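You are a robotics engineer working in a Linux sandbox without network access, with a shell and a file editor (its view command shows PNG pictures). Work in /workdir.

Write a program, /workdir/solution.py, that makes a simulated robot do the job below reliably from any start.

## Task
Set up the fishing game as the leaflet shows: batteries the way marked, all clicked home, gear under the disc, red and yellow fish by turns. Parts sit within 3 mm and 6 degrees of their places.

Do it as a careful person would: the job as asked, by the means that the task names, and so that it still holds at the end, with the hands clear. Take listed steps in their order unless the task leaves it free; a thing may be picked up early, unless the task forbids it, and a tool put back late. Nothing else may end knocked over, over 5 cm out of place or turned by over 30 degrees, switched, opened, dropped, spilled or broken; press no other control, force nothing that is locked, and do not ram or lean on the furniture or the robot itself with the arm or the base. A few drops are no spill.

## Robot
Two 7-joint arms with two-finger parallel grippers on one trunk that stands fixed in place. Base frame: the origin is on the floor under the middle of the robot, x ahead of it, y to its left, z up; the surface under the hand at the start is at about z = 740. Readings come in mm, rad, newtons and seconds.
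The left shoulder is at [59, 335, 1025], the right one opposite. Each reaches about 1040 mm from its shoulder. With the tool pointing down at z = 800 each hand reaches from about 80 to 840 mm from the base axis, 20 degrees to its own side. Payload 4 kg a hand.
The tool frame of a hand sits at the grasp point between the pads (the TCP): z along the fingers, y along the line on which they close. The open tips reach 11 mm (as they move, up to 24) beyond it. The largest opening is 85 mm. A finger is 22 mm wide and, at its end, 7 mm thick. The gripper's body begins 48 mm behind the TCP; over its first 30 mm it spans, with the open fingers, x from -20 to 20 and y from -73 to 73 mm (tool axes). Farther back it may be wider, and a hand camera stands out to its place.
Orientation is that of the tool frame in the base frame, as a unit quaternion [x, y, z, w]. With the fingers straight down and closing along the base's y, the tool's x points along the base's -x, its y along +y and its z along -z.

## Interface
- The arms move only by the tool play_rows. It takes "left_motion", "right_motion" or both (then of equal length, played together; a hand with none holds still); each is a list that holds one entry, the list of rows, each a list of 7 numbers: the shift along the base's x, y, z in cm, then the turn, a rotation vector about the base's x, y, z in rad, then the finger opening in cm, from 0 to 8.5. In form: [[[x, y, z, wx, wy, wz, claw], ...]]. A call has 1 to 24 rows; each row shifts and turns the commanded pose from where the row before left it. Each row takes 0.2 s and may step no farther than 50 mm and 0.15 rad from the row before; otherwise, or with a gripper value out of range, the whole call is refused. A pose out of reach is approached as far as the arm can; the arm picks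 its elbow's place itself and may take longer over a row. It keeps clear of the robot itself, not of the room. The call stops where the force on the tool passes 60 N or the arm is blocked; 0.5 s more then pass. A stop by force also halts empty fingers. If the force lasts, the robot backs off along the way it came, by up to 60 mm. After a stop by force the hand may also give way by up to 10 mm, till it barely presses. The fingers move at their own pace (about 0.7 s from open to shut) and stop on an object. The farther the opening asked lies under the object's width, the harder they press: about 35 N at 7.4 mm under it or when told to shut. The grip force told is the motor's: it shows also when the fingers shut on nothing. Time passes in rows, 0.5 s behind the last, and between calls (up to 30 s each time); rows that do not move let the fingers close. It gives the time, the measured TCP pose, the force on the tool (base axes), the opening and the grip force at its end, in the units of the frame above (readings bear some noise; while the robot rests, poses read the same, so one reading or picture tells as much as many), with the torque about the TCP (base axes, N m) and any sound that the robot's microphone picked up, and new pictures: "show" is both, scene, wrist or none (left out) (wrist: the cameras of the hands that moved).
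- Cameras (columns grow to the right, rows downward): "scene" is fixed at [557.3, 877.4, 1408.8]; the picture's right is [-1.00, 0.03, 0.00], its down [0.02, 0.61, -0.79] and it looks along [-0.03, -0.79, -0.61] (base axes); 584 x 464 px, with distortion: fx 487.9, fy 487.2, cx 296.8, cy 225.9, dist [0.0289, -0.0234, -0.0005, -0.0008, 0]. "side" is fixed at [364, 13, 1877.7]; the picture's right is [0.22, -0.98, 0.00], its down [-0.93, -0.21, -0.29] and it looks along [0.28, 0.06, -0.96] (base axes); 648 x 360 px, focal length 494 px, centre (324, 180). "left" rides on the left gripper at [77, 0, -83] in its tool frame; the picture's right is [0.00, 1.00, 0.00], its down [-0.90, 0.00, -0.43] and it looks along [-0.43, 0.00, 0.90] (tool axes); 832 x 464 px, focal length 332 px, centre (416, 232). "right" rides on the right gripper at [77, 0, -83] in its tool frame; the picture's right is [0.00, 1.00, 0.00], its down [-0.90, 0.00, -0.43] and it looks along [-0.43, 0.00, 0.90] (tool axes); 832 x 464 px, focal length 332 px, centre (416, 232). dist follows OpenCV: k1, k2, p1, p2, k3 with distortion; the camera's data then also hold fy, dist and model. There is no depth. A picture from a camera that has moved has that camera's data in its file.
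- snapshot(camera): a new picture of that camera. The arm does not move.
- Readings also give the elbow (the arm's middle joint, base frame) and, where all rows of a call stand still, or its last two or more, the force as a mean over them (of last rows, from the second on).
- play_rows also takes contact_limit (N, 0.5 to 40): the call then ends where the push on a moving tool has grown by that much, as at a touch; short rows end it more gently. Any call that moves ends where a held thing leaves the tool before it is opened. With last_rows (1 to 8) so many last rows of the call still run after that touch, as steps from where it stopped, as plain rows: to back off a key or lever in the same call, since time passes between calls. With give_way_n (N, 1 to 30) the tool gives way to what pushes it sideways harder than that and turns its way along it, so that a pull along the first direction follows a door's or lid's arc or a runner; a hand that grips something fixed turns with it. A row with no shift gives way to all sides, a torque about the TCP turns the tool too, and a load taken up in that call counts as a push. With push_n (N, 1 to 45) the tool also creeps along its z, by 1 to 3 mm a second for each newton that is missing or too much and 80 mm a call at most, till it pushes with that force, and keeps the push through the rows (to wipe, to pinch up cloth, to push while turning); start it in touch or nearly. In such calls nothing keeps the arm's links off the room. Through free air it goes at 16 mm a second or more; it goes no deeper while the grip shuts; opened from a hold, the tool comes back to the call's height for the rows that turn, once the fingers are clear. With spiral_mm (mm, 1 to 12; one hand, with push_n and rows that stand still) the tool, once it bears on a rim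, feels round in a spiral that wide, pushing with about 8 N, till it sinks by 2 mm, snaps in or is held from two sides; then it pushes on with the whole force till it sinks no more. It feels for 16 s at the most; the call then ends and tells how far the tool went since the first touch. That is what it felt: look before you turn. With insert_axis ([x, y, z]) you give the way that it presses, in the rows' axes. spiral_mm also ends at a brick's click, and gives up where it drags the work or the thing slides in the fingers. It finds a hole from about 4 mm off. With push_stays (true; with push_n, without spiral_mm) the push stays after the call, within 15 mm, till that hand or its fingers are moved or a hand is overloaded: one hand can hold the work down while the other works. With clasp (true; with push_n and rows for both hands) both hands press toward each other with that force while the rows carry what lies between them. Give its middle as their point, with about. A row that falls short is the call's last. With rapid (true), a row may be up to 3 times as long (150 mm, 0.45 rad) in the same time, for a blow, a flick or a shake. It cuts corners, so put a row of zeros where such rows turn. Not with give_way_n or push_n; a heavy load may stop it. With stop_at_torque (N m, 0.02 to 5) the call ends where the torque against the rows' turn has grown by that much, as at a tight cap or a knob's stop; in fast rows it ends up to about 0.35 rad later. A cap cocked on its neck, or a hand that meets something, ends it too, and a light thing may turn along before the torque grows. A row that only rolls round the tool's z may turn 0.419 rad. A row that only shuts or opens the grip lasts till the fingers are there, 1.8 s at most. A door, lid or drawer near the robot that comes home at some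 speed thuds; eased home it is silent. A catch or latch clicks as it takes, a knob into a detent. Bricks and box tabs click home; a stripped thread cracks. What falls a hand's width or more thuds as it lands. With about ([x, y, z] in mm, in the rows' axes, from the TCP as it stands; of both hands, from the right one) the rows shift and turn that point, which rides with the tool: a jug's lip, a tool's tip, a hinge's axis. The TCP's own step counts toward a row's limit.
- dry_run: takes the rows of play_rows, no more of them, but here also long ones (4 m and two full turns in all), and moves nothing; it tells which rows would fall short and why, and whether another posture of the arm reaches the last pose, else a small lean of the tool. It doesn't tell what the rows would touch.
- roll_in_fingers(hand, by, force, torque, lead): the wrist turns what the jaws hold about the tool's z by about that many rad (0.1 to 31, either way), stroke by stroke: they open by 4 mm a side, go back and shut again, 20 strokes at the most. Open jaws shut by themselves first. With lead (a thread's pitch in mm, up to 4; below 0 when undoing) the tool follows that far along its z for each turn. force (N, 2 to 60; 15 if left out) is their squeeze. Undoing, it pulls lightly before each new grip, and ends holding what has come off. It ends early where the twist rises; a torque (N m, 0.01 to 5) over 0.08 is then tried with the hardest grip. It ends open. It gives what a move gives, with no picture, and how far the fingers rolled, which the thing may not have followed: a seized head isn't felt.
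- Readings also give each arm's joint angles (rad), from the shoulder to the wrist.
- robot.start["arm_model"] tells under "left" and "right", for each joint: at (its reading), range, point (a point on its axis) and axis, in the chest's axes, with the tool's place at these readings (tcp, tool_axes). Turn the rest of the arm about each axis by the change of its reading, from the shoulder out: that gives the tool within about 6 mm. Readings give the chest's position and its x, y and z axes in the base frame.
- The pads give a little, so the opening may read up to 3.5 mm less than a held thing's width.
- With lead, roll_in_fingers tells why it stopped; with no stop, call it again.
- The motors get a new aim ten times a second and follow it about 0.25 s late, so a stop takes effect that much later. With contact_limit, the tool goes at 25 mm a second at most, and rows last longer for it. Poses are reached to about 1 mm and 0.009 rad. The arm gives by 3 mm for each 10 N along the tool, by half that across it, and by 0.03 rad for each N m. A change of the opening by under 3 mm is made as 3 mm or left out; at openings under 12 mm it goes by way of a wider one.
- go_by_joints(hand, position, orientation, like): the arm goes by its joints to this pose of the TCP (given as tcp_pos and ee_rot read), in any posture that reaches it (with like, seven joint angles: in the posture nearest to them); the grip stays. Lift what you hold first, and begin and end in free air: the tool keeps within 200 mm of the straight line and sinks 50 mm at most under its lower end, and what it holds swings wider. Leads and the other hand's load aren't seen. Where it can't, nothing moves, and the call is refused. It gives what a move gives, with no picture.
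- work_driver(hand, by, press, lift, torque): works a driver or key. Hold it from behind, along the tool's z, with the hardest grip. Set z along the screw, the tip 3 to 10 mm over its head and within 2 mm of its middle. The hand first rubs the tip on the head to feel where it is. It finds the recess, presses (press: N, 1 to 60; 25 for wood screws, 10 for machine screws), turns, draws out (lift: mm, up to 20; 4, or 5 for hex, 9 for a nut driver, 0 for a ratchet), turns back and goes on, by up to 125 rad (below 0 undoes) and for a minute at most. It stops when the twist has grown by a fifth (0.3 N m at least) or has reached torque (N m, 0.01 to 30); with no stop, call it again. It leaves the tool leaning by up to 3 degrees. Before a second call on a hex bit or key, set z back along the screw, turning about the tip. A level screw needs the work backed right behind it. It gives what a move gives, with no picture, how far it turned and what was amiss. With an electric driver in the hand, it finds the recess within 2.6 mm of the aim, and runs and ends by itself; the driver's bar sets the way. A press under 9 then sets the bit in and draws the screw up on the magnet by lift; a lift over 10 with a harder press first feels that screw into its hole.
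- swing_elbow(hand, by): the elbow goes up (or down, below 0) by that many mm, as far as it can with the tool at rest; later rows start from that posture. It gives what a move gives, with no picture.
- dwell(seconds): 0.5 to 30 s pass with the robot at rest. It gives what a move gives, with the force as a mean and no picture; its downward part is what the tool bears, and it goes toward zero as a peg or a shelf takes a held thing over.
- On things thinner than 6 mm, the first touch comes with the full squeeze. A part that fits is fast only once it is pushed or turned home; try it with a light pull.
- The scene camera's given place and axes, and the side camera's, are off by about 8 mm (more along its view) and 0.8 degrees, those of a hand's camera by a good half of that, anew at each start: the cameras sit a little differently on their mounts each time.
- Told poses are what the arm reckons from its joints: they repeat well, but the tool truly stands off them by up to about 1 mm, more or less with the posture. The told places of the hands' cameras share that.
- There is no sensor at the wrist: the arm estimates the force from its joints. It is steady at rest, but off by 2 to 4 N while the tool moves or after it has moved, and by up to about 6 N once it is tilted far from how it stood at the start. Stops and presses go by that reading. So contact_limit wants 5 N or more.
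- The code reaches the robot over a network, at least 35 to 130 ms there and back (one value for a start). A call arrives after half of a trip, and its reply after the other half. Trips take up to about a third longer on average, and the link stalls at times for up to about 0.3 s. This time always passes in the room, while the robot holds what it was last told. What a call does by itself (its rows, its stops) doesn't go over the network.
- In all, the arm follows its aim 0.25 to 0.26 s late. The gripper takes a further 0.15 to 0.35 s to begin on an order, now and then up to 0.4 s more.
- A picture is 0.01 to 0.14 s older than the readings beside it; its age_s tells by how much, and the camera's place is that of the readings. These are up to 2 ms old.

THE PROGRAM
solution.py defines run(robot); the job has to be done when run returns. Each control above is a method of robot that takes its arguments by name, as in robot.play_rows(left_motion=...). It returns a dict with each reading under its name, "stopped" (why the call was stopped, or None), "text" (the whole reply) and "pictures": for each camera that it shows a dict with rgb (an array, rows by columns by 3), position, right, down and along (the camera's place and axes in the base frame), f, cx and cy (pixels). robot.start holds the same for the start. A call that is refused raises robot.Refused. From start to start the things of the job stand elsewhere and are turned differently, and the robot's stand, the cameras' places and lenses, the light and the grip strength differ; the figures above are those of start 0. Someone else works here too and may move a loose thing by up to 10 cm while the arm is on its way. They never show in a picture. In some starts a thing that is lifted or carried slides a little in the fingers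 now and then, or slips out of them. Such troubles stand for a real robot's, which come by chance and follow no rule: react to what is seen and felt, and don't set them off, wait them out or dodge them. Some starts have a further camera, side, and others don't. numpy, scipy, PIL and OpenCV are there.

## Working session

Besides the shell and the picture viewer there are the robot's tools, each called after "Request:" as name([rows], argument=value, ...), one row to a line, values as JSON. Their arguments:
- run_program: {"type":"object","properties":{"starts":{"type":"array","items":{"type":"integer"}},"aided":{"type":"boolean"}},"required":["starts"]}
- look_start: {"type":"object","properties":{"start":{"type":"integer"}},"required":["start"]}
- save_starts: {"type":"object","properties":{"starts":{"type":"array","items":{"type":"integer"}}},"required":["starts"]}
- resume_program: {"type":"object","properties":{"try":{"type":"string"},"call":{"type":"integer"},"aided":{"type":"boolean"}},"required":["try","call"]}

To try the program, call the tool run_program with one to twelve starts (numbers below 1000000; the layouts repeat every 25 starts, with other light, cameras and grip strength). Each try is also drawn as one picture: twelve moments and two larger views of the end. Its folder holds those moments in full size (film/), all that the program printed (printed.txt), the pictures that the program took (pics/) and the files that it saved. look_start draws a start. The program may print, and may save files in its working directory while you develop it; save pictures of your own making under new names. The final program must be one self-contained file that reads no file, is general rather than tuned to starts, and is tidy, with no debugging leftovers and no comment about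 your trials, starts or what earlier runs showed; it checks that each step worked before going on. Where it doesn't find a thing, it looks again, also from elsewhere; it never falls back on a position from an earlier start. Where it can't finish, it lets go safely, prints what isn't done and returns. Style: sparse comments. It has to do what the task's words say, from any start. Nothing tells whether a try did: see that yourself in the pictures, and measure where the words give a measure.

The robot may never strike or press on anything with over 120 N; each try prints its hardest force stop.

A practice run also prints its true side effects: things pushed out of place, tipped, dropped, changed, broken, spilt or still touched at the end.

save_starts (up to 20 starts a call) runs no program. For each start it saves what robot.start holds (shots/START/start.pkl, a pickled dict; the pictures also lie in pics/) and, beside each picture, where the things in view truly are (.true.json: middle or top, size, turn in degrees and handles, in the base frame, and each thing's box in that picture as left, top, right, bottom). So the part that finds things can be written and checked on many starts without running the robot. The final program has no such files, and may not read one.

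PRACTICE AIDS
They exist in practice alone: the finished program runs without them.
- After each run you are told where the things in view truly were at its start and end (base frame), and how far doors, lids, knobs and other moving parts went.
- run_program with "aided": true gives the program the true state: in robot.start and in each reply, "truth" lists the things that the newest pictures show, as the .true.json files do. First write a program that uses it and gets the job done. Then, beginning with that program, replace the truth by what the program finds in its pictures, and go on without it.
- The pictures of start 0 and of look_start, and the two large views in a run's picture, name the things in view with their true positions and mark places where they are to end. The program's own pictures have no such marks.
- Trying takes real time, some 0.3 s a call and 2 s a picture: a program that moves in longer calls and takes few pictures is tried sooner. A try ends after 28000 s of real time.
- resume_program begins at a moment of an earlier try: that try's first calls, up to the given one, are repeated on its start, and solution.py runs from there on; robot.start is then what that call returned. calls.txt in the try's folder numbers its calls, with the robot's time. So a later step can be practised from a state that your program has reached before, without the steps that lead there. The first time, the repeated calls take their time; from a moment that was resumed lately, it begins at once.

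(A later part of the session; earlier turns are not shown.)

Request:
run_program(starts=[107,112,114,119,121,124], aided=true)

```text
start 107: the program ran to its end; ended at 47 s after 14 calls; force stops 0; side effects: none; picture: runs/012_start107/film.png
truly, at the start (base frame, mm): fishing game base middle [632.0, 19.0, 776.0], turned 90.0 degrees; drive gear middle [540.0, -332.0, 745.0], turned 146.0 degrees; pond disc middle [498.0, 322.0, 760.0], turned -103.0 degrees; red toy fish middle [753.0, 235.0, 760.0], turned 51.0 degrees; yellow toy fish middle [675.0, 190.0, 760.0], turned 93.0 degrees; red toy fish middle [771.0, 387.0, 760.0], turned 57.0 degrees; yellow toy fish middle [530.0, 502.0, 760.0], turned -172.0 degrees; red toy fish middle [576.0, 525.0, 760.0], turned 96.0 degrees; yellow toy fish middle [572.0, 458.0, 760.0], turned 93.0 degrees; toy fishing rod middle [695.0, -203.0, 820.0], turned -111.0 degrees; toy fishing rod middle [674.0, -255.0, 820.0], turned -111.0 degrees; round battery middle [488.0, 28.0, 753.0], turned 159.0 degrees; round battery middle [639.0, -398.0, 753.0], turned 53.0 degrees; battery cover middle [429.0, -69.0, 758.0], turned -50.0 degrees; hub cap middle [460.0, -168.0, 749.0], turned 113.0 degrees; parts holder middle [637.0, -210.0, 760.0], turned -111.0 degrees
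truly, at the end (base frame, mm): fishing game base middle [632.0, 19.0, 776.0], turned 90.0 degrees; drive gear middle [540.0, -332.0, 745.0], turned 146.0 degrees; pond disc middle [498.0, 322.0, 760.0], turned -103.0 degrees; red toy fish middle [753.0, 235.0, 760.0], turned 51.0 degrees; yellow toy fish middle [675.0, 190.0, 760.0], turned 93.0 degrees; red toy fish middle [771.0, 387.0, 760.0], turned 57.0 degrees; yellow toy fish middle [530.0, 502.0, 760.0], turned -172.0 degrees; red toy fish middle [576.0, 525.0, 760.0], turned 96.0 degrees; yellow toy fish middle [572.0, 458.0, 760.0], turned 93.0 degrees; toy fishing rod middle [695.0, -203.0, 820.0], turned -111.0 degrees; toy fishing rod middle [674.0, -255.0, 820.0], turned -111.0 degrees; round battery middle [488.0, 28.0, 753.0], turned 159.0 degrees; round battery middle [639.0, -398.0, 753.0], turned 53.0 degrees; battery cover middle [429.0, -69.0, 758.0], turned -50.0 degrees; hub cap middle [460.0, -168.0, 749.0], turned 113.0 degrees; parts holder middle [637.0, -210.0, 760.0], turned -111.0 degrees
CRASH )
    ~~~~~~~~~~~~^^
  File "solution.py", line 1495, in assemble
    self.lay_out()
    ~~~~~~~~~~~~^^
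  File "solution.py", line 1484, in lay_out
    self.seats.append(Seat(BATTERY, base, place, 8, clicks=True, release=release))
    ^^^^^^^^^^
AttributeError: 'Job' object has no attribute 'seats'

start 112: the program ran to its end; ended at 47 s after 14 calls; force stops 0; side effects: none; picture: runs/012_start112/film.png
truly, at the start (base frame, mm): fishing game base middle [620.0, -10.0, 776.0], turned -91.0 degrees; drive gear middle [659.0, -414.0, 745.0], turned -55.0 degrees; pond disc middle [664.0, 259.0, 760.0], turned -80.0 degrees; red toy fish middle [816.0, 130.0, 760.0], turned 180.0 degrees; yellow toy fish middle [751.0, 107.0, 760.0], turned -155.0 degrees; red toy fish middle [784.0, 228.0, 760.0], turned -96.0 degrees; yellow toy fish middle [595.0, 400.0, 760.0], turned 171.0 degrees; red toy fish middle [591.0, 467.0, 760.0], turned -16.0 degrees; yellow toy fish middle [731.0, 495.0, 760.0], turned 126.0 degrees; toy fishing rod middle [593.0, -226.0, 820.0], turned -104.0 degrees; toy fishing rod middle [579.0, -280.0, 820.0], turned -104.0 degrees; round battery middle [809.0, -414.0, 753.0], turned 161.0 degrees; round battery middle [657.0, -264.0, 753.0], turned 119.0 degrees; battery cover middle [550.0, -404.0, 758.0], turned 123.0 degrees; hub cap middle [760.0, -222.0, 749.0], turned -93.0 degrees; parts holder middle [537.0, -240.0, 760.0], turned -104.0 degrees
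truly, at the end (base frame, mm): fishing game base middle [620.0, -10.0, 776.0], turned -91.0 degrees; drive gear middle [659.0, -414.0, 745.0], turned -55.0 degrees; pond disc middle [664.0, 259.0, 760.0], turned -80.0 degrees; red toy fish middle [816.0, 130.0, 760.0], turned 180.0 degrees; yellow toy fish middle [751.0, 107.0, 760.0], turned -155.0 degrees; red toy fish middle [784.0, 228.0, 760.0], turned -96.0 degrees; yellow toy fish middle [595.0, 400.0, 760.0], turned 171.0 degrees; red toy fish middle [591.0, 467.0, 760.0], turned -16.0 degrees; yellow toy fish middle [731.0, 495.0, 760.0], turned 126.0 degrees; toy fishing rod middle [593.0, -226.0, 820.0], turned -104.0 degrees; toy fishing rod middle [579.0, -280.0, 820.0], turned -104.0 degrees; round battery middle [809.0, -414.0, 753.0], turned 161.0 degrees; round battery middle [657.0, -264.0, 753.0], turned 119.0 degrees; battery cover middle [550.0, -404.0, 758.0], turned 123.0 degrees; hub cap middle [760.0, -222.0, 749.0], turned -93.0 degrees; parts holder middle [537.0, -240.0, 760.0], turned -104.0 degrees
CRASH )
    ~~~~~~~~~~~~^^
  File "solution.py", line 1495, in assemble
    self.lay_out()
    ~~~~~~~~~~~~^^
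  File "solution.py", line 1484, in lay_out
    self.seats.append(Seat(BATTERY, base, place, 8, clicks=True, release=release))
    ^^^^^^^^^^
AttributeError: 'Job' object has no attribute 'seats'

start 114: the program ran to its end; ended at 59 s after 16 calls; force stops 0; side effects: none; picture: runs/012_start114/film.png
truly, at the start (base frame, mm): fishing game base middle [438.0, -73.0, 776.0], turned -90.0 degrees; drive gear middle [595.0, -428.0, 745.0], turned 153.0 degrees; pond disc middle [567.0, 209.0, 760.0], turned -80.0 degrees; red toy fish middle [725.0, 103.0, 760.0], turned -81.0 degrees; yellow toy fish middle [736.0, 163.0, 760.0], turned 170.0 degrees; red toy fish middle [718.0, 263.0, 760.0], turned 13.0 degrees; yellow toy fish middle [621.0, 345.0, 760.0], turned 118.0 degrees; red toy fish middle [566.0, 397.0, 760.0], turned -105.0 degrees; yellow toy fish middle [694.0, 323.0, 760.0], turned 77.0 degrees; toy fishing rod middle [568.0, -300.0, 820.0], turned -113.0 degrees; toy fishing rod middle [546.0, -352.0, 820.0], turned -113.0 degrees; round battery middle [627.0, -48.0, 753.0], turned 95.0 degrees; round battery middle [704.0, -181.0, 753.0], turned 43.0 degrees; battery cover middle [705.0, -276.0, 758.0], turned -139.0 degrees; hub cap middle [698.0, -398.0, 749.0], turned -8.0 degrees; parts holder middle [509.0, -306.0, 760.0], turned -113.0 degrees
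truly, at the end (base frame, mm): fishing game base middle [438.0, -73.0, 776.0], turned -90.0 degrees; drive gear middle [595.0, -428.0, 745.0], turned 153.0 degrees; pond disc middle [567.0, 209.0, 760.0], turned -80.0 degrees; red toy fish middle [725.0, 103.0, 760.0], turned -81.0 degrees; yellow toy fish middle [736.0, 163.0, 760.0], turned 170.0 degrees; red toy fish middle [718.0, 263.0, 760.0], turned 13.0 degrees; yellow toy fish middle [621.0, 345.0, 760.0], turned 118.0 degrees; red toy fish middle [566.0, 397.0, 760.0], turned -105.0 degrees; yellow toy fish middle [694.0, 323.0, 760.0], turned 77.0 degrees; toy fishing rod middle [568.0, -300.0, 820.0], turned -113.0 degrees; toy fishing rod middle [546.0, -352.0, 820.0], turned -113.0 degrees; round battery middle [627.0, -48.0, 753.0], turned 95.0 degrees; round battery middle [704.0, -181.0, 753.0], turned 43.0 degrees; battery cover middle [705.0, -276.0, 758.0], turned -139.0 degrees; hub cap middle [698.0, -398.0, 749.0], turned -8.0 degrees; parts holder middle [509.0, -306.0, 760.0], turned -113.0 degrees
CRASH )
    ~~~~~~~~~~~~^^
  File "solution.py", line 1495, in assemble
    self.lay_out()
    ~~~~~~~~~~~~^^
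  File "solution.py", line 1484, in lay_out
    self.seats.append(Seat(BATTERY, base, place, 8, clicks=True, release=release))
    ^^^^^^^^^^
AttributeError: 'Job' object has no attribute 'seats'

start 119: the program ran to its end; ended at 48 s after 14 calls; force stops 0; side effects: none; picture: runs/012_start119/film.png
truly, at the start (base frame, mm): fishing game base middle [524.0, -93.0, 776.0], turned 166.0 degrees; drive gear middle [393.0, -321.0, 745.0], turned 169.0 degrees; pond disc middle [538.0, 178.0, 760.0], turned -84.0 degrees; red toy fish middle [717.0, -77.0, 760.0], turned -125.0 degrees; yellow toy fish middle [727.0, 112.0, 760.0], turned -67.0 degrees; red toy fish middle [725.0, 180.0, 760.0], turned 108.0 degrees; yellow toy fish middle [568.0, 303.0, 760.0], turned 2.0 degrees; red toy fish middle [742.0, 232.0, 760.0], turned -174.0 degrees; yellow toy fish middle [653.0, 330.0, 760.0], turned -39.0 degrees; toy fishing rod middle [760.0, -266.0, 820.0], turned -88.0 degrees; toy fishing rod middle [763.0, -322.0, 820.0], turned -88.0 degrees; round battery middle [422.0, -264.0, 753.0], turned 146.0 degrees; round battery middle [716.0, -463.0, 753.0], turned 141.0 degrees; battery cover middle [605.0, -493.0, 758.0], turned 34.0 degrees; hub cap middle [774.0, -533.0, 749.0], turned 123.0 degrees; parts holder middle [710.0, -296.0, 760.0], turned -88.0 degrees
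truly, at the end (base frame, mm): fishing game base middle [524.0, -93.0, 776.0], turned 166.0 degrees; drive gear middle [393.0, -321.0, 745.0], turned 169.0 degrees; pond disc middle [538.0, 178.0, 760.0], turned -84.0 degrees; red toy fish middle [717.0, -77.0, 760.0], turned -125.0 degrees; yellow toy fish middle [727.0, 112.0, 760.0], turned -67.0 degrees; red toy fish middle [725.0, 180.0, 760.0], turned 108.0 degrees; yellow toy fish middle [568.0, 303.0, 760.0], turned 2.0 degrees; red toy fish middle [742.0, 232.0, 760.0], turned -174.0 degrees; yellow toy fish middle [653.0, 330.0, 760.0], turned -39.0 degrees; toy fishing rod middle [760.0, -266.0, 820.0], turned -88.0 degrees; toy fishing rod middle [763.0, -322.0, 820.0], turned -88.0 degrees; round battery middle [422.0, -264.0, 753.0], turned 146.0 degrees; round battery middle [716.0, -463.0, 753.0], turned 141.0 degrees; battery cover middle [605.0, -493.0, 758.0], turned 34.0 degrees; hub cap middle [774.0, -533.0, 749.0], turned 123.0 degrees; parts holder middle [710.0, -296.0, 760.0], turned -88.0 degrees
CRASH )
    ~~~~~~~~~~~~^^
  File "solution.py", line 1495, in assemble
    self.lay_out()
    ~~~~~~~~~~~~^^
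  File "solution.py", line 1484, in lay_out
    self.seats.append(Seat(BATTERY, base, place, 8, clicks=True, release=release))
    ^^^^^^^^^^
AttributeError: 'Job' object has no attribute 'seats'

start 121: the program ran to its end; ended at 46 s after 14 calls; force stops 0; side effects: none; picture: runs/012_start121/film.png
truly, at the start (base frame, mm): fishing game base middle [581.0, -135.0, 776.0], turned 3.0 degrees; drive gear middle [403.0, -374.0, 745.0], turned -83.0 degrees; pond disc middle [564.0, 137.0, 760.0], turned -131.0 degrees; red toy fish middle [792.0, 127.0, 760.0], turned 94.0 degrees; yellow toy fish middle [772.0, 70.0, 760.0], turned -106.0 degrees; red toy fish middle [897.0, 138.0, 760.0], turned 109.0 degrees; yellow toy fish middle [407.0, 228.0, 760.0], turned -62.0 degrees; red toy fish middle [452.0, 290.0, 760.0], turned -176.0 degrees; yellow toy fish middle [651.0, 332.0, 760.0], turned 131.0 degrees; toy fishing rod middle [590.0, -274.0, 820.0], turned -92.0 degrees; toy fishing rod middle [588.0, -330.0, 820.0], turned -92.0 degrees; round battery middle [691.0, -383.0, 753.0], turned 70.0 degrees; round battery middle [668.0, -309.0, 753.0], turned 84.0 degrees; battery cover middle [546.0, -574.0, 758.0], turned 70.0 degrees; hub cap middle [564.0, -433.0, 749.0], turned -115.0 degrees; parts holder middle [538.0, -300.0, 760.0], turned -92.0 degrees
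truly, at the end (base frame, mm): fishing game base middle [581.0, -135.0, 776.0], turned 3.0 degrees; drive gear middle [403.0, -374.0, 745.0], turned -83.0 degrees; pond disc middle [564.0, 137.0, 760.0], turned -131.0 degrees; red toy fish middle [792.0, 127.0, 760.0], turned 94.0 degrees; yellow toy fish middle [772.0, 70.0, 760.0], turned -106.0 degrees; red toy fish middle [897.0, 138.0, 760.0], turned 109.0 degrees; yellow toy fish middle [407.0, 228.0, 760.0], turned -62.0 degrees; red toy fish middle [452.0, 290.0, 760.0], turned -176.0 degrees; yellow toy fish middle [651.0, 332.0, 760.0], turned 131.0 degrees; toy fishing rod middle [590.0, -274.0, 820.0], turned -92.0 degrees; toy fishing rod middle [588.0, -330.0, 820.0], turned -92.0 degrees; round battery middle [691.0, -383.0, 753.0], turned 70.0 degrees; round battery middle [668.0, -309.0, 753.0], turned 84.0 degrees; battery cover middle [546.0, -574.0, 758.0], turned 70.0 degrees; hub cap middle [564.0, -433.0, 749.0], turned -115.0 degrees; parts holder middle [538.0, -300.0, 760.0], turned -92.0 degrees
CRASH )
    ~~~~~~~~~~~~^^
  File "solution.py", line 1495, in assemble
    self.lay_out()
    ~~~~~~~~~~~~^^
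  File "solution.py", line 1484, in lay_out
    self.seats.append(Seat(BATTERY, base, place, 8, clicks=True, release=release))
    ^^^^^^^^^^
AttributeError: 'Job' object has no attribute 'seats'

start 124: the program ran to its end; ended at 46 s after 14 calls; force stops 0; side effects: none; picture: runs/012_start124/film.png
truly, at the start (base frame, mm): fishing game base middle [464.0, -52.0, 776.0], turned -172.0 degrees; drive gear middle [568.0, -348.0, 745.0], turned 59.0 degrees; pond disc middle [531.0, 224.0, 760.0], turned -92.0 degrees; red toy fish middle [672.0, 213.0, 760.0], turned -49.0 degrees; yellow toy fish middle [791.0, 59.0, 760.0], turned -102.0 degrees; red toy fish middle [754.0, 244.0, 760.0], turned -20.0 degrees; yellow toy fish middle [585.0, 413.0, 760.0], turned -14.0 degrees; red toy fish middle [778.0, 407.0, 760.0], turned -94.0 degrees; yellow toy fish middle [819.0, 168.0, 760.0], turned -51.0 degrees; toy fishing rod middle [664.0, -237.0, 820.0], turned -108.0 degrees; toy fishing rod middle [647.0, -290.0, 820.0], turned -108.0 degrees; round battery middle [650.0, -386.0, 753.0], turned 117.0 degrees; round battery middle [514.0, -412.0, 753.0], turned -94.0 degrees; battery cover middle [740.0, -452.0, 758.0], turned 148.0 degrees; hub cap middle [769.0, -161.0, 749.0], turned 89.0 degrees; parts holder middle [607.0, -248.0, 760.0], turned -108.0 degrees
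truly, at the end (base frame, mm): fishing game base middle [464.0, -52.0, 776.0], turned -172.0 degrees; drive gear middle [568.0, -348.0, 745.0], turned 59.0 degrees; pond disc middle [531.0, 224.0, 760.0], turned -92.0 degrees; red toy fish middle [672.0, 213.0, 760.0], turned -49.0 degrees; yellow toy fish middle [791.0, 59.0, 760.0], turned -102.0 degrees; red toy fish middle [754.0, 244.0, 760.0], turned -20.0 degrees; yellow toy fish middle [585.0, 413.0, 760.0], turned -14.0 degrees; red toy fish middle [778.0, 407.0, 760.0], turned -94.0 degrees; yellow toy fish middle [819.0, 168.0, 760.0], turned -51.0 degrees; toy fishing rod middle [664.0, -237.0, 820.0], turned -108.0 degrees; toy fishing rod middle [647.0, -290.0, 820.0], turned -108.0 degrees; round battery middle [650.0, -386.0, 753.0], turned 117.0 degrees; round battery middle [514.0, -412.0, 753.0], turned -94.0 degrees; battery cover middle [740.0, -452.0, 758.0], turned 148.0 degrees; hub cap middle [769.0, -161.0, 749.0], turned 89.0 degrees; parts holder middle [607.0, -248.0, 760.0], turned -108.0 degrees
CRASH )
    ~~~~~~~~~~~~^^
  File "solution.py", line 1495, in assemble
    self.lay_out()
    ~~~~~~~~~~~~^^
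  File "solution.py", line 1484, in lay_out
    self.seats.append(Seat(BATTERY, base, place, 8, clicks=True, release=release))
    ^^^^^^^^^^
AttributeError: 'Job' object has no attribute 'seats'
```

```bash
cd /workdir && ls && wc -l src/*
```

```text
__pycache__
build.sh
dev
mont.py
pics
runs
shots
solution.py
src
start0
tmp
tools_layout.py
tools_montage.py
  117 src/10_geometry.py
  141 src/20_parts.py
  196 src/30_vision.py
  362 src/35_scene.py
  130 src/40_arm.py
  157 src/50_plan.py
  422 src/60_job.py
 1525 total
```

```bash
cd /workdir && cat src/60_job.py
```

```text
# ---------------------------------------------------------------- the job

def close_to(a, b, distance, angle):
    return norm(a[:3, 3] - b[:3, 3]) < distance and norm(turn_of(a[:3, :3] @ b[:3, :3].T)) < angle


class Job:
    def __init__(self, robot):
        self.arms = [Arm(robot, "left"), Arm(robot, "right")]
        self.scene = Scene()
        self.planner = Planner(self.scene, self.arms)
        self.arm, self.view = self.arms[1], None

    # ---- moving and looking

    def go(self, *poses, look=False, **options):
        if look:
            options.update(rest=2, show="wrist")
        if not self.arm.move(*poses, **options):
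            self.check_hold()
            self.planner.failed.append((self.arm, poses[-1]))
            raise Trouble(f"the {self.arm.name} arm stopped short")
        self.check_hold()
        if look:
            self.view = View(*self.arm.picture())
            if self.scene.held:
                self.see_held()
            self.scene.notice(self.view)

    def check_hold(self):
        if self.scene.held and self.arm.width < self.arm.opening + 2:
            kind = self.scene.held.kind
            self.scene.things.remove(self.scene.held)
            self.scene.held = None
            raise Trouble(f"the {kind.name} is not in the hand")

    def travel(self, goal, look=True):
        """Goes to the goal, or to a pose above it, well over everything near the way."""
        arm, relief = self.arm, self.scene.relief()
        body = np.vstack([WRIST[::2], *fingers(round(arm.opening))])
        if self.scene.held:
            body = np.vstack([body, apply(self.scene.held.place, self.scene.held.kind.hull)])
        poses = [arm.aim] + arm.path([goal], 29)
        for _ in range(2):
            needs = np.array([pose[2, 3] + max(relief.overlap(apply(pose, body), 100) + 18, 0) for pose in poses])
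            tops = np.minimum(np.maximum.accumulate(needs), np.maximum.accumulate(needs[::-1])[::-1])
            poses = [arm.eased(shifted(pose, (top - pose[2, 3]) * Z)) for pose, top in zip(poses, tops)]
        self.go(*self.column(arm.aim, poses[0][2, 3]), *poses, look=look)
        arm.raise_elbow()

    def column(self, foot, top):
        """Poses straight up from the foot to the height top."""
        return [self.arm.eased(shifted(foot, rise * Z)) for rise in spaced(0, top - foot[2, 3], 35)]

    def come_down(self, goal):
        poses = self.column(goal, self.arm.aim[2, 3])[::-1]
        self.go(*poses[:-1] or poses, rest=2)
        self.go(poses[-1], step=10, look=True, contact_limit=12)

    def over(self, goal):
        """Whether the hand is in the column over the goal."""
        return close_to(self.arm.eased(shifted(goal, (self.arm.aim[2, 3] - goal[2, 3]) * Z)), self.arm.aim, 8, 12)

    def use(self, arm):
        if arm is not self.arm:
            self.travel(self.arm.home, look=False)
            self.arm = arm

    def look_at(self, place, yaw, height=200):
        """A look at a place on the table; the yaw counts from the shoulder's bearing."""
        if not self.scene.held:
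            self.use(min(self.arms, key=lambda arm: norm(place - arm.shoulder[:2]) - 130 * (arm is self.arm)))
        away = place - self.arm.shoulder[:2]
        place = self.arm.shoulder[:2] + unit(away) * np.clip(norm(away), 330, 760)
        place[1] = np.clip(place[1], -480 if self.arm.side < 0 else -220, 480 if self.arm.side > 0 else 220)
        self.travel(self.arm.eased(pointing_down((*place, TABLE + height), heading(away) + self.arm.side * yaw)))

    def find(self, kind):
        """Looks near the hand, then all over the table, till a loose thing of the kind is known."""
        here = self.arm.pose[:2, 3]
        spots = sorted((np.array((x, y)) for x in (420, 720) for y in (-430, -140, 140, 430)),
                       key=lambda spot: norm(spot - here))
        looks = [(here, 180), (here, 70), (here, 290)] + [(spot, yaw) for yaw in (180, 70) for spot in spots]
        for place, yaw in looks:
            if self.scene.loose(kind):
                break
            self.look_at(place, yaw, 250)
        if not self.scene.loose(kind):
            raise Missing(f"no {kind.name} is to be seen")
        return self.scene.loose(kind)

    # ---- first looks

    def snap(self, pose):
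        self.go(pose, rest=2, show="wrist")
        return self.arm.picture()

    def calibrate_arm(self, shots):
        arm = self.arm
        for x, y in ((580, 230), (520, 60), (620, -60), (450, 200)):
            shots.append(self.snap(arm.eased(pointing_down((x, y * arm.side, 1020), -90 * arm.side))))
            view = View(*shots[-1])
            match, base = rough_base(view, BASE, view.clear)
            if match < 0.55:
                continue
            for yaw in (-90 * arm.side, 90 * arm.side):
                away = apply(base, BASE.middle)[:2] - polar(10, yaw) - arm.shoulder[:2]
                place = arm.shoulder[:2] + unit(away) * min(norm(away), 660)
                shots.append(self.snap(pointing_down((*place, 935), yaw)))
            views = [View(*shot) for shot in shots[-3:]]
            match, base = max((rough_base(view, BASE, view.clear) for view in views), key=first)
            calibrate(arm.camera, views, base)
            if arm.camera.calibrated:
                return
        raise Missing("the base is not to be seen")

    def survey(self):
        shots = [arm.picture() for arm in self.arms]
        for shot in shots:
            View(*shot)
        for self.arm in self.arms:
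            shots.append(self.snap(pointing_down((580, 360 * self.arm.side, 1020), 90 * self.arm.side)))
        self.go(self.arm.home)
        for self.arm in self.arms:
            self.calibrate_arm(shots)
            if self.arm is self.arms[0]:
                self.go(self.arm.home)
        views = [View(*shot) for shot in shots]
        self.scene.things += find_leaflet(views)
        for view in views:
            self.scene.notice(view)

    def read_mark(self, y):
        """The heading, on the base, of the red plus end of the battery that is drawn in a bay."""
        base = self.scene.base
        for yaw in (None, 180, 90, 270):
            self.find(BASE)
            if yaw:
                self.look_at(apply(base.pose, (132, y, 0))[:2], yaw, 170)
                self.find(BASE)
            ends = [apply(base.pose, box(x - 4, x + 4, y - 5, y + 5, 20, 20, 1)) for x in (140, 124)]
            outer, inner = ((sample(base.view.tones, np.round(base.view.project(end))) & RED > 0).mean() for end in ends)
            if abs(outer - inner) > 0.3:
                return 0 if outer > inner else 180
        raise Missing("the marks in the battery bays cannot be read")

    # ---- taking

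    def see_held(self, spread=None):
        """Measures how the part lies between the fingers."""
        thing, view = self.scene.held, self.view
        axes, known = view.tool[:3, :3], thing.place
        sights = [(view, thing.kind.pieces, self.scene.clear_for(view, thing), 1)]
        thing.tight = thing.refit(sights, (3, 0.3, 0.2, 0.3, 0.3, 0.5), (16, 5, 2), axes)
        if thing.kind.marks is not None:
            thing.spin(view, sights[0][2])
            thing.refit(sights, (1, 0.3, 0.1, 0.1, 0.1, 3), (3, 2), axes)
        thing.slide = round(view.edges(thing.kind.pieces, thing.pose, sights[0][2], 2)[3], 2)
        del view.depth[thing]

    def approach(self, seat):
        """Brings a hand over a part for the seat, till a close look bears the plan out."""
        thing = None
        for _ in range(10):
            self.find(BASE)
            things = self.find(seat.kind)
            things = [stray for stray in self.scene.in_the_way(BASE, self.scene.base.pose) if stray in things] or things
            plan = self.planner.choose([thing] if thing in things else things, seat)
            if not plan.arm:
                self.look_at(things[0].middle[:2], np.random.uniform(60, 300), 150)
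                continue
            thing = plan.thing
            hover = shifted(thing.pose @ inverse(plan.hold), HOVER * Z)
            self.use(plan.arm)
            self.arm.opening = gape(plan.width)
            if not self.over(hover):
                self.travel(hover)
            elif abs(self.arm.aim[2, 3] - hover[2, 3]) > 15:
                self.come_down(hover)
            elif thing.view is self.view:
                return plan
            else:
                self.planner.failed.append((self.arm, hover))
        raise Trouble(f"no hand can take the {seat.kind.name}")

    def take(self, plan):
        arm, thing = self.arm, plan.thing
        tool = thing.pose @ inverse(plan.hold)
        self.go(shifted(tool, (arm.aim[2, 3] - tool[2, 3]) * Z), shifted(tool, 35 * Z), step=20, rest=2)
        touched = not arm.move(tool, step=5, rest=2, contact_limit=8, show="wrist")
        view = View(*arm.picture())
        if touched and arm.pose[2, 3] > tool[2, 3] + 2.5:
            self.planner.failed.append((arm, tool))
            raise Trouble(f"the fingers met something above the {thing.kind.name}")
        self.pre = view.edges(thing.kind.pieces, thing.pose, self.scene.clear_for(view, thing), 10)[3]
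        if self.pre < 0.15:
            raise Trouble(f"the {thing.kind.name} is not between the fingers")
        if touched:
            self.go(shifted(arm.aim, 1.5 * Z))
        arm.set_fingers(plan.width - 9)
        if abs(arm.width - plan.width) > 3.5:
            self.planner.failed.append((arm, tool))
            raise Trouble(f"the fingers did not close on the {thing.kind.name}")
        thing.attach(arm)
        thing.place[1, 3] = plan.hold[1, 3]
        self.scene.held, arm.clicked = thing, False
        self.go(arm.aim, look=True)
        self.go(shifted(arm.aim, 36 * Z), step=9)

    # ---- putting

    def line_up(self, plan):
        """Brings the held part over its seat; gives the plan as the last close look has it."""
        seat, thing, arm = plan.seat, plan.thing, self.arm
        for _ in range(8):
            if seat.carrier:
                self.find(BASE)
            relief = self.scene.relief()
            plan = self.planner.placing(arm, thing, thing.place, plan.width, seat, relief)
            if not plan.arm or self.scene.in_the_way(thing.kind, plan.goal):
                break
            hover = shifted(plan.goal @ inverse(thing.place), (seat.depth + 14) * Z)
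            if not self.over(hover):
                self.travel(hover)
            elif abs(arm.aim[2, 3] - hover[2, 3]) > 8:
                self.come_down(hover)
            elif not seat.carrier or seat.carrier.view is self.view:
                return plan
            else:
                self.planner.failed.append((arm, hover))
        raise Trouble(f"the {seat.kind.name} cannot be lined up as it is held")

    def put(self, plan):
        """Lowers the part into its seat and lets go; where it stands on a rim, tries again beside."""
        arm, seat, thing = self.arm, plan.seat, plan.thing
        for offset in (0 * X, 0 * X, X, -X, Y, -Y):
            plan = self.line_up(plan)
            tool = plan.goal @ inverse(thing.place)
            tool = shifted(tool, 1.3 * turn(Z * heading(tool[:3, 0])) @ offset)
            entry = shifted(tool, (seat.depth + 4) * Z)
            self.go(shifted(tool, (arm.aim[2, 3] - tool[2, 3]) * Z), entry, step=8, rest=2)
            arm.aim = arm.pose
            arm.move(entry, entry, shifted(tool, (0 if seat.release else -4) * Z), step=2.5, rest=1, contact_limit=7)
            self.check_hold()
            short = arm.pose[2, 3] - tool[2, 3]
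            self.short = short
            if short < (3.5 if seat.carrier else 8):
                break
            self.go(shifted(tool, (seat.depth + 14) * Z), step=8, look=True)
        else:
            raise Trouble(f"the {seat.kind.name} does not go in")
        self.let_go()
        if seat.carrier:
            thing.pose = shifted(plan.goal, (min(seat.release, 9) - seat.release) * Z)
            thing.attach(seat.carrier)
            if thing.kind is DISC:
                thing.place = flat(*seat.place[:3, 3], wrap(heading(thing.place[:, 0]), 60))
            self.scene.seated.append(thing)
            seat.part = thing
        self.go(shifted(arm.aim, 15 * Z), step=5)
        self.go(shifted(tool, HOVER * Z), step=15, look=True)

    def let_go(self):
        self.scene.held.attach(None)
        self.scene.held = None
        self.arm.set_fingers(self.arm.width + (4 if self.arm.width > 13 else 10))

    def in_place(self, seat):
        """Whether the part is in its seat, as seen from here or, in doubt, from other sides."""
        part, expected, doubted = seat.part, seat.part.place, False
        for yaw in (None, 180, 90, 270):
            if yaw:
                self.look_at(part.middle[:2], yaw, 150)
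            self.find(BASE)
            found = self.scene.follow(self.view, part)
            off = norm(apply(part.place, part.kind.middle) - apply(expected, part.kind.middle))
            part.place = expected
            part.off = yaw, found, round(off, 1)
            if found and off < (3.5 if part.kind.radius < 40 else 7):
                return True
            doubted |= found is not None
        return not doubted

    def unseat(self, seat):
        self.scene.seated.remove(seat.part)
        self.scene.things.remove(seat.part)
        seat.part, seat.home = None, False
        self.scene.notice(self.view)

    def press(self, seat, force):
        """Presses the part home with shut fingers."""
        relief = self.scene.relief()
        middle = apply(seat.pose, seat.kind.middle)
        top = np.r_[middle[:2], apply(seat.pose, seat.kind.hull)[:, 2].max()]
        start = (min(seat.release, 9) + 7) * Z
        options = []
        for arm in self.arms:
            for yaw in range(0, 360, 30):
                for pitch in PITCHES:
                    tool = pointing_down(top, heading(self.scene.base.pose[:, 0]) + yaw) @ frame(axes=turn(Y * pitch))
                    tool = tool @ frame((8.2 * np.sign(pitch), 0, -tip_reach(0)))
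                    cost = abs(pitch) / 20 + abs(wrap(yaw, 180)) / 90 + 0.5 * (arm is not self.arm)
                    cost += norm(turn_of(tool[:3, :3] @ arm.pose[:3, :3].T)) / 100
                    options.append((cost + self.planner.cost(arm, shifted(tool, start), 0, relief), arm, tool))
        cost, arm, tool = min(options, key=first)
        if cost == np.inf:
            raise Trouble(f"no hand can press the {seat.kind.name}")
        self.use(arm)
        arm.opening = 0
        on_base = inverse(self.scene.base.pose) @ tool
        if not self.over(tool):
            self.travel(shifted(tool, HOVER * Z))
            tool = self.scene.base.pose @ on_base
            if not self.scene.loose(BASE) or not self.over(tool):
                raise Trouble("the base has moved")
        self.go(*self.column(shifted(tool, start), arm.aim[2, 3])[::-1], step=12, rest=3)
        arm.move(shifted(tool, -(6 + 0.7 * force) * Z), step=2.5, contact_limit=force)
        short = arm.pose[2, 3] - tool[2, 3]
        self.short = short
        self.go(shifted(arm.aim, 20 * Z), step=10)
        if short < 2.5:
            seat.part.pose = shifted(seat.part.pose, (middle[2] - seat.part.middle[2]) * Z)
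        arm.opening = 40
        self.go(shifted(tool, HOVER * Z), look=True)
        return short < 2.5

    def recover(self):
        """Sets down what the hand still holds, frees the hand and looks again."""
        arm, thing = self.arm, self.scene.held
        if thing:
            relief = self.scene.relief()
            plans = []
            for rank, rest in enumerate(thing.kind.rests):
                for cost, spot in self.planner.spots(thing, rest, relief):
                    plans.append(self.planner.placing(arm, thing, thing.place, arm.width, spot, relief))
                    plans[-1].cost += cost + 5 * rank
            if not cheapest(plans).arm:
                raise Trouble(f"there is no place for the {thing.kind.name}")
            self.put(cheapest(plans))
        else:
            if arm.width > arm.opening + 2:
                arm.set_fingers(arm.width + 8)
            self.travel(arm.eased(shifted(arm.aim, max(TABLE + 170 - arm.aim[2, 3], 0) * Z)))

    def fill(self, seat):
        if not seat.part:
            plan = self.approach(seat)
            self.take(plan)
            self.put(plan)
            seat.home = not seat.clicks or self.arm.clicked
            if not seat.part:
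                return False
            if not (seat.clicks and seat.home) and not self.in_place(seat):
                self.unseat(seat)
                raise Trouble(f"the {seat.kind.name} does not sit in its place")
        for force in (22, 32):
            if not seat.home:
                self.arm.clicked = False
                seat.home = self.press(seat, force) and (self.arm.clicked or force > 30)
        return seat.home

    def fit_part(self, seat):
        upset = None
        for _ in range(4):
            try:
                if upset:
                    self.recover()
                    upset = None
                if self.fill(seat):
                    return
            except Trouble as trouble:
                upset = trouble
                print(f"Trying again: {trouble}.")
        raise Missing(f"the {seat.kind.name} could not be fitted")

    def lay_out(self):
        """The leaflet's steps, in its order."""
        base = self.scene.base
        for y, release in ((15, 9.3), (-15, 14)):
            place = flat(132, y, 32.8, self.read_mark(y)) @ frame((-0.7, 0, 0), ON_SIDE)
            self.seats.append(Seat(BATTERY, base, place, 8, clicks=True, release=release))
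        self.seats += [Seat(COVER, base, flat(132, 0, 28), 18, np.inf, clicks=True),
                       Seat(GEAR, base, flat(58, 0, 20), 11, np.inf),
                       Seat(DISC, base, flat(0, 0, 23), 42, 2),
                       Seat(CAP, base, flat(0, 0, 64), 9, clicks=True),
                       *[Seat(RED_FISH, None, flat(*at, 12), 15, 0.8) for at in POCKETS[::2]],
                       *[Seat(YELLOW_FISH, None, flat(*at, 12), 15, 0.8) for at in POCKETS[1::2]],
                       *[Seat(ROD, base, flat(*at, 20), 30, 0.8) for at in SOCKETS]]

    def assemble(self):
        self.survey()
        self.lay_out()
        for _ in range(3):
            for seat in self.seats:
                if not seat.carrier:
                    seat.carrier, = [thing for thing in self.scene.seated if thing.kind is DISC]
                self.fit_part(seat)
            self.look_at(self.scene.base.middle[:2], 180, 190)
            for seat in self.seats:
                if seat.kind in (RED_FISH, YELLOW_FISH, ROD) and not self.in_place(seat):
                    self.unseat(seat)
            if all(seat.home for seat in self.seats):
                return
        raise Missing("some parts do not stay in their places")

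    def stand_clear(self):
        for _ in range(3):
            with suppress(Trouble, Missing):
                if self.scene.held:
                    self.recover()
                self.travel(self.arm.home, look=False)
                return


def run(robot):
    job = Job(robot)
    try:
        job.assemble()
    except (Missing, Trouble) as problem:
        left = ", ".join(seat.kind.name for seat in job.seats if not seat.home) if job.seats else "all parts"
        print(f"Stopped: {problem}. Not fitted: {left}.")
    job.stand_clear()
```

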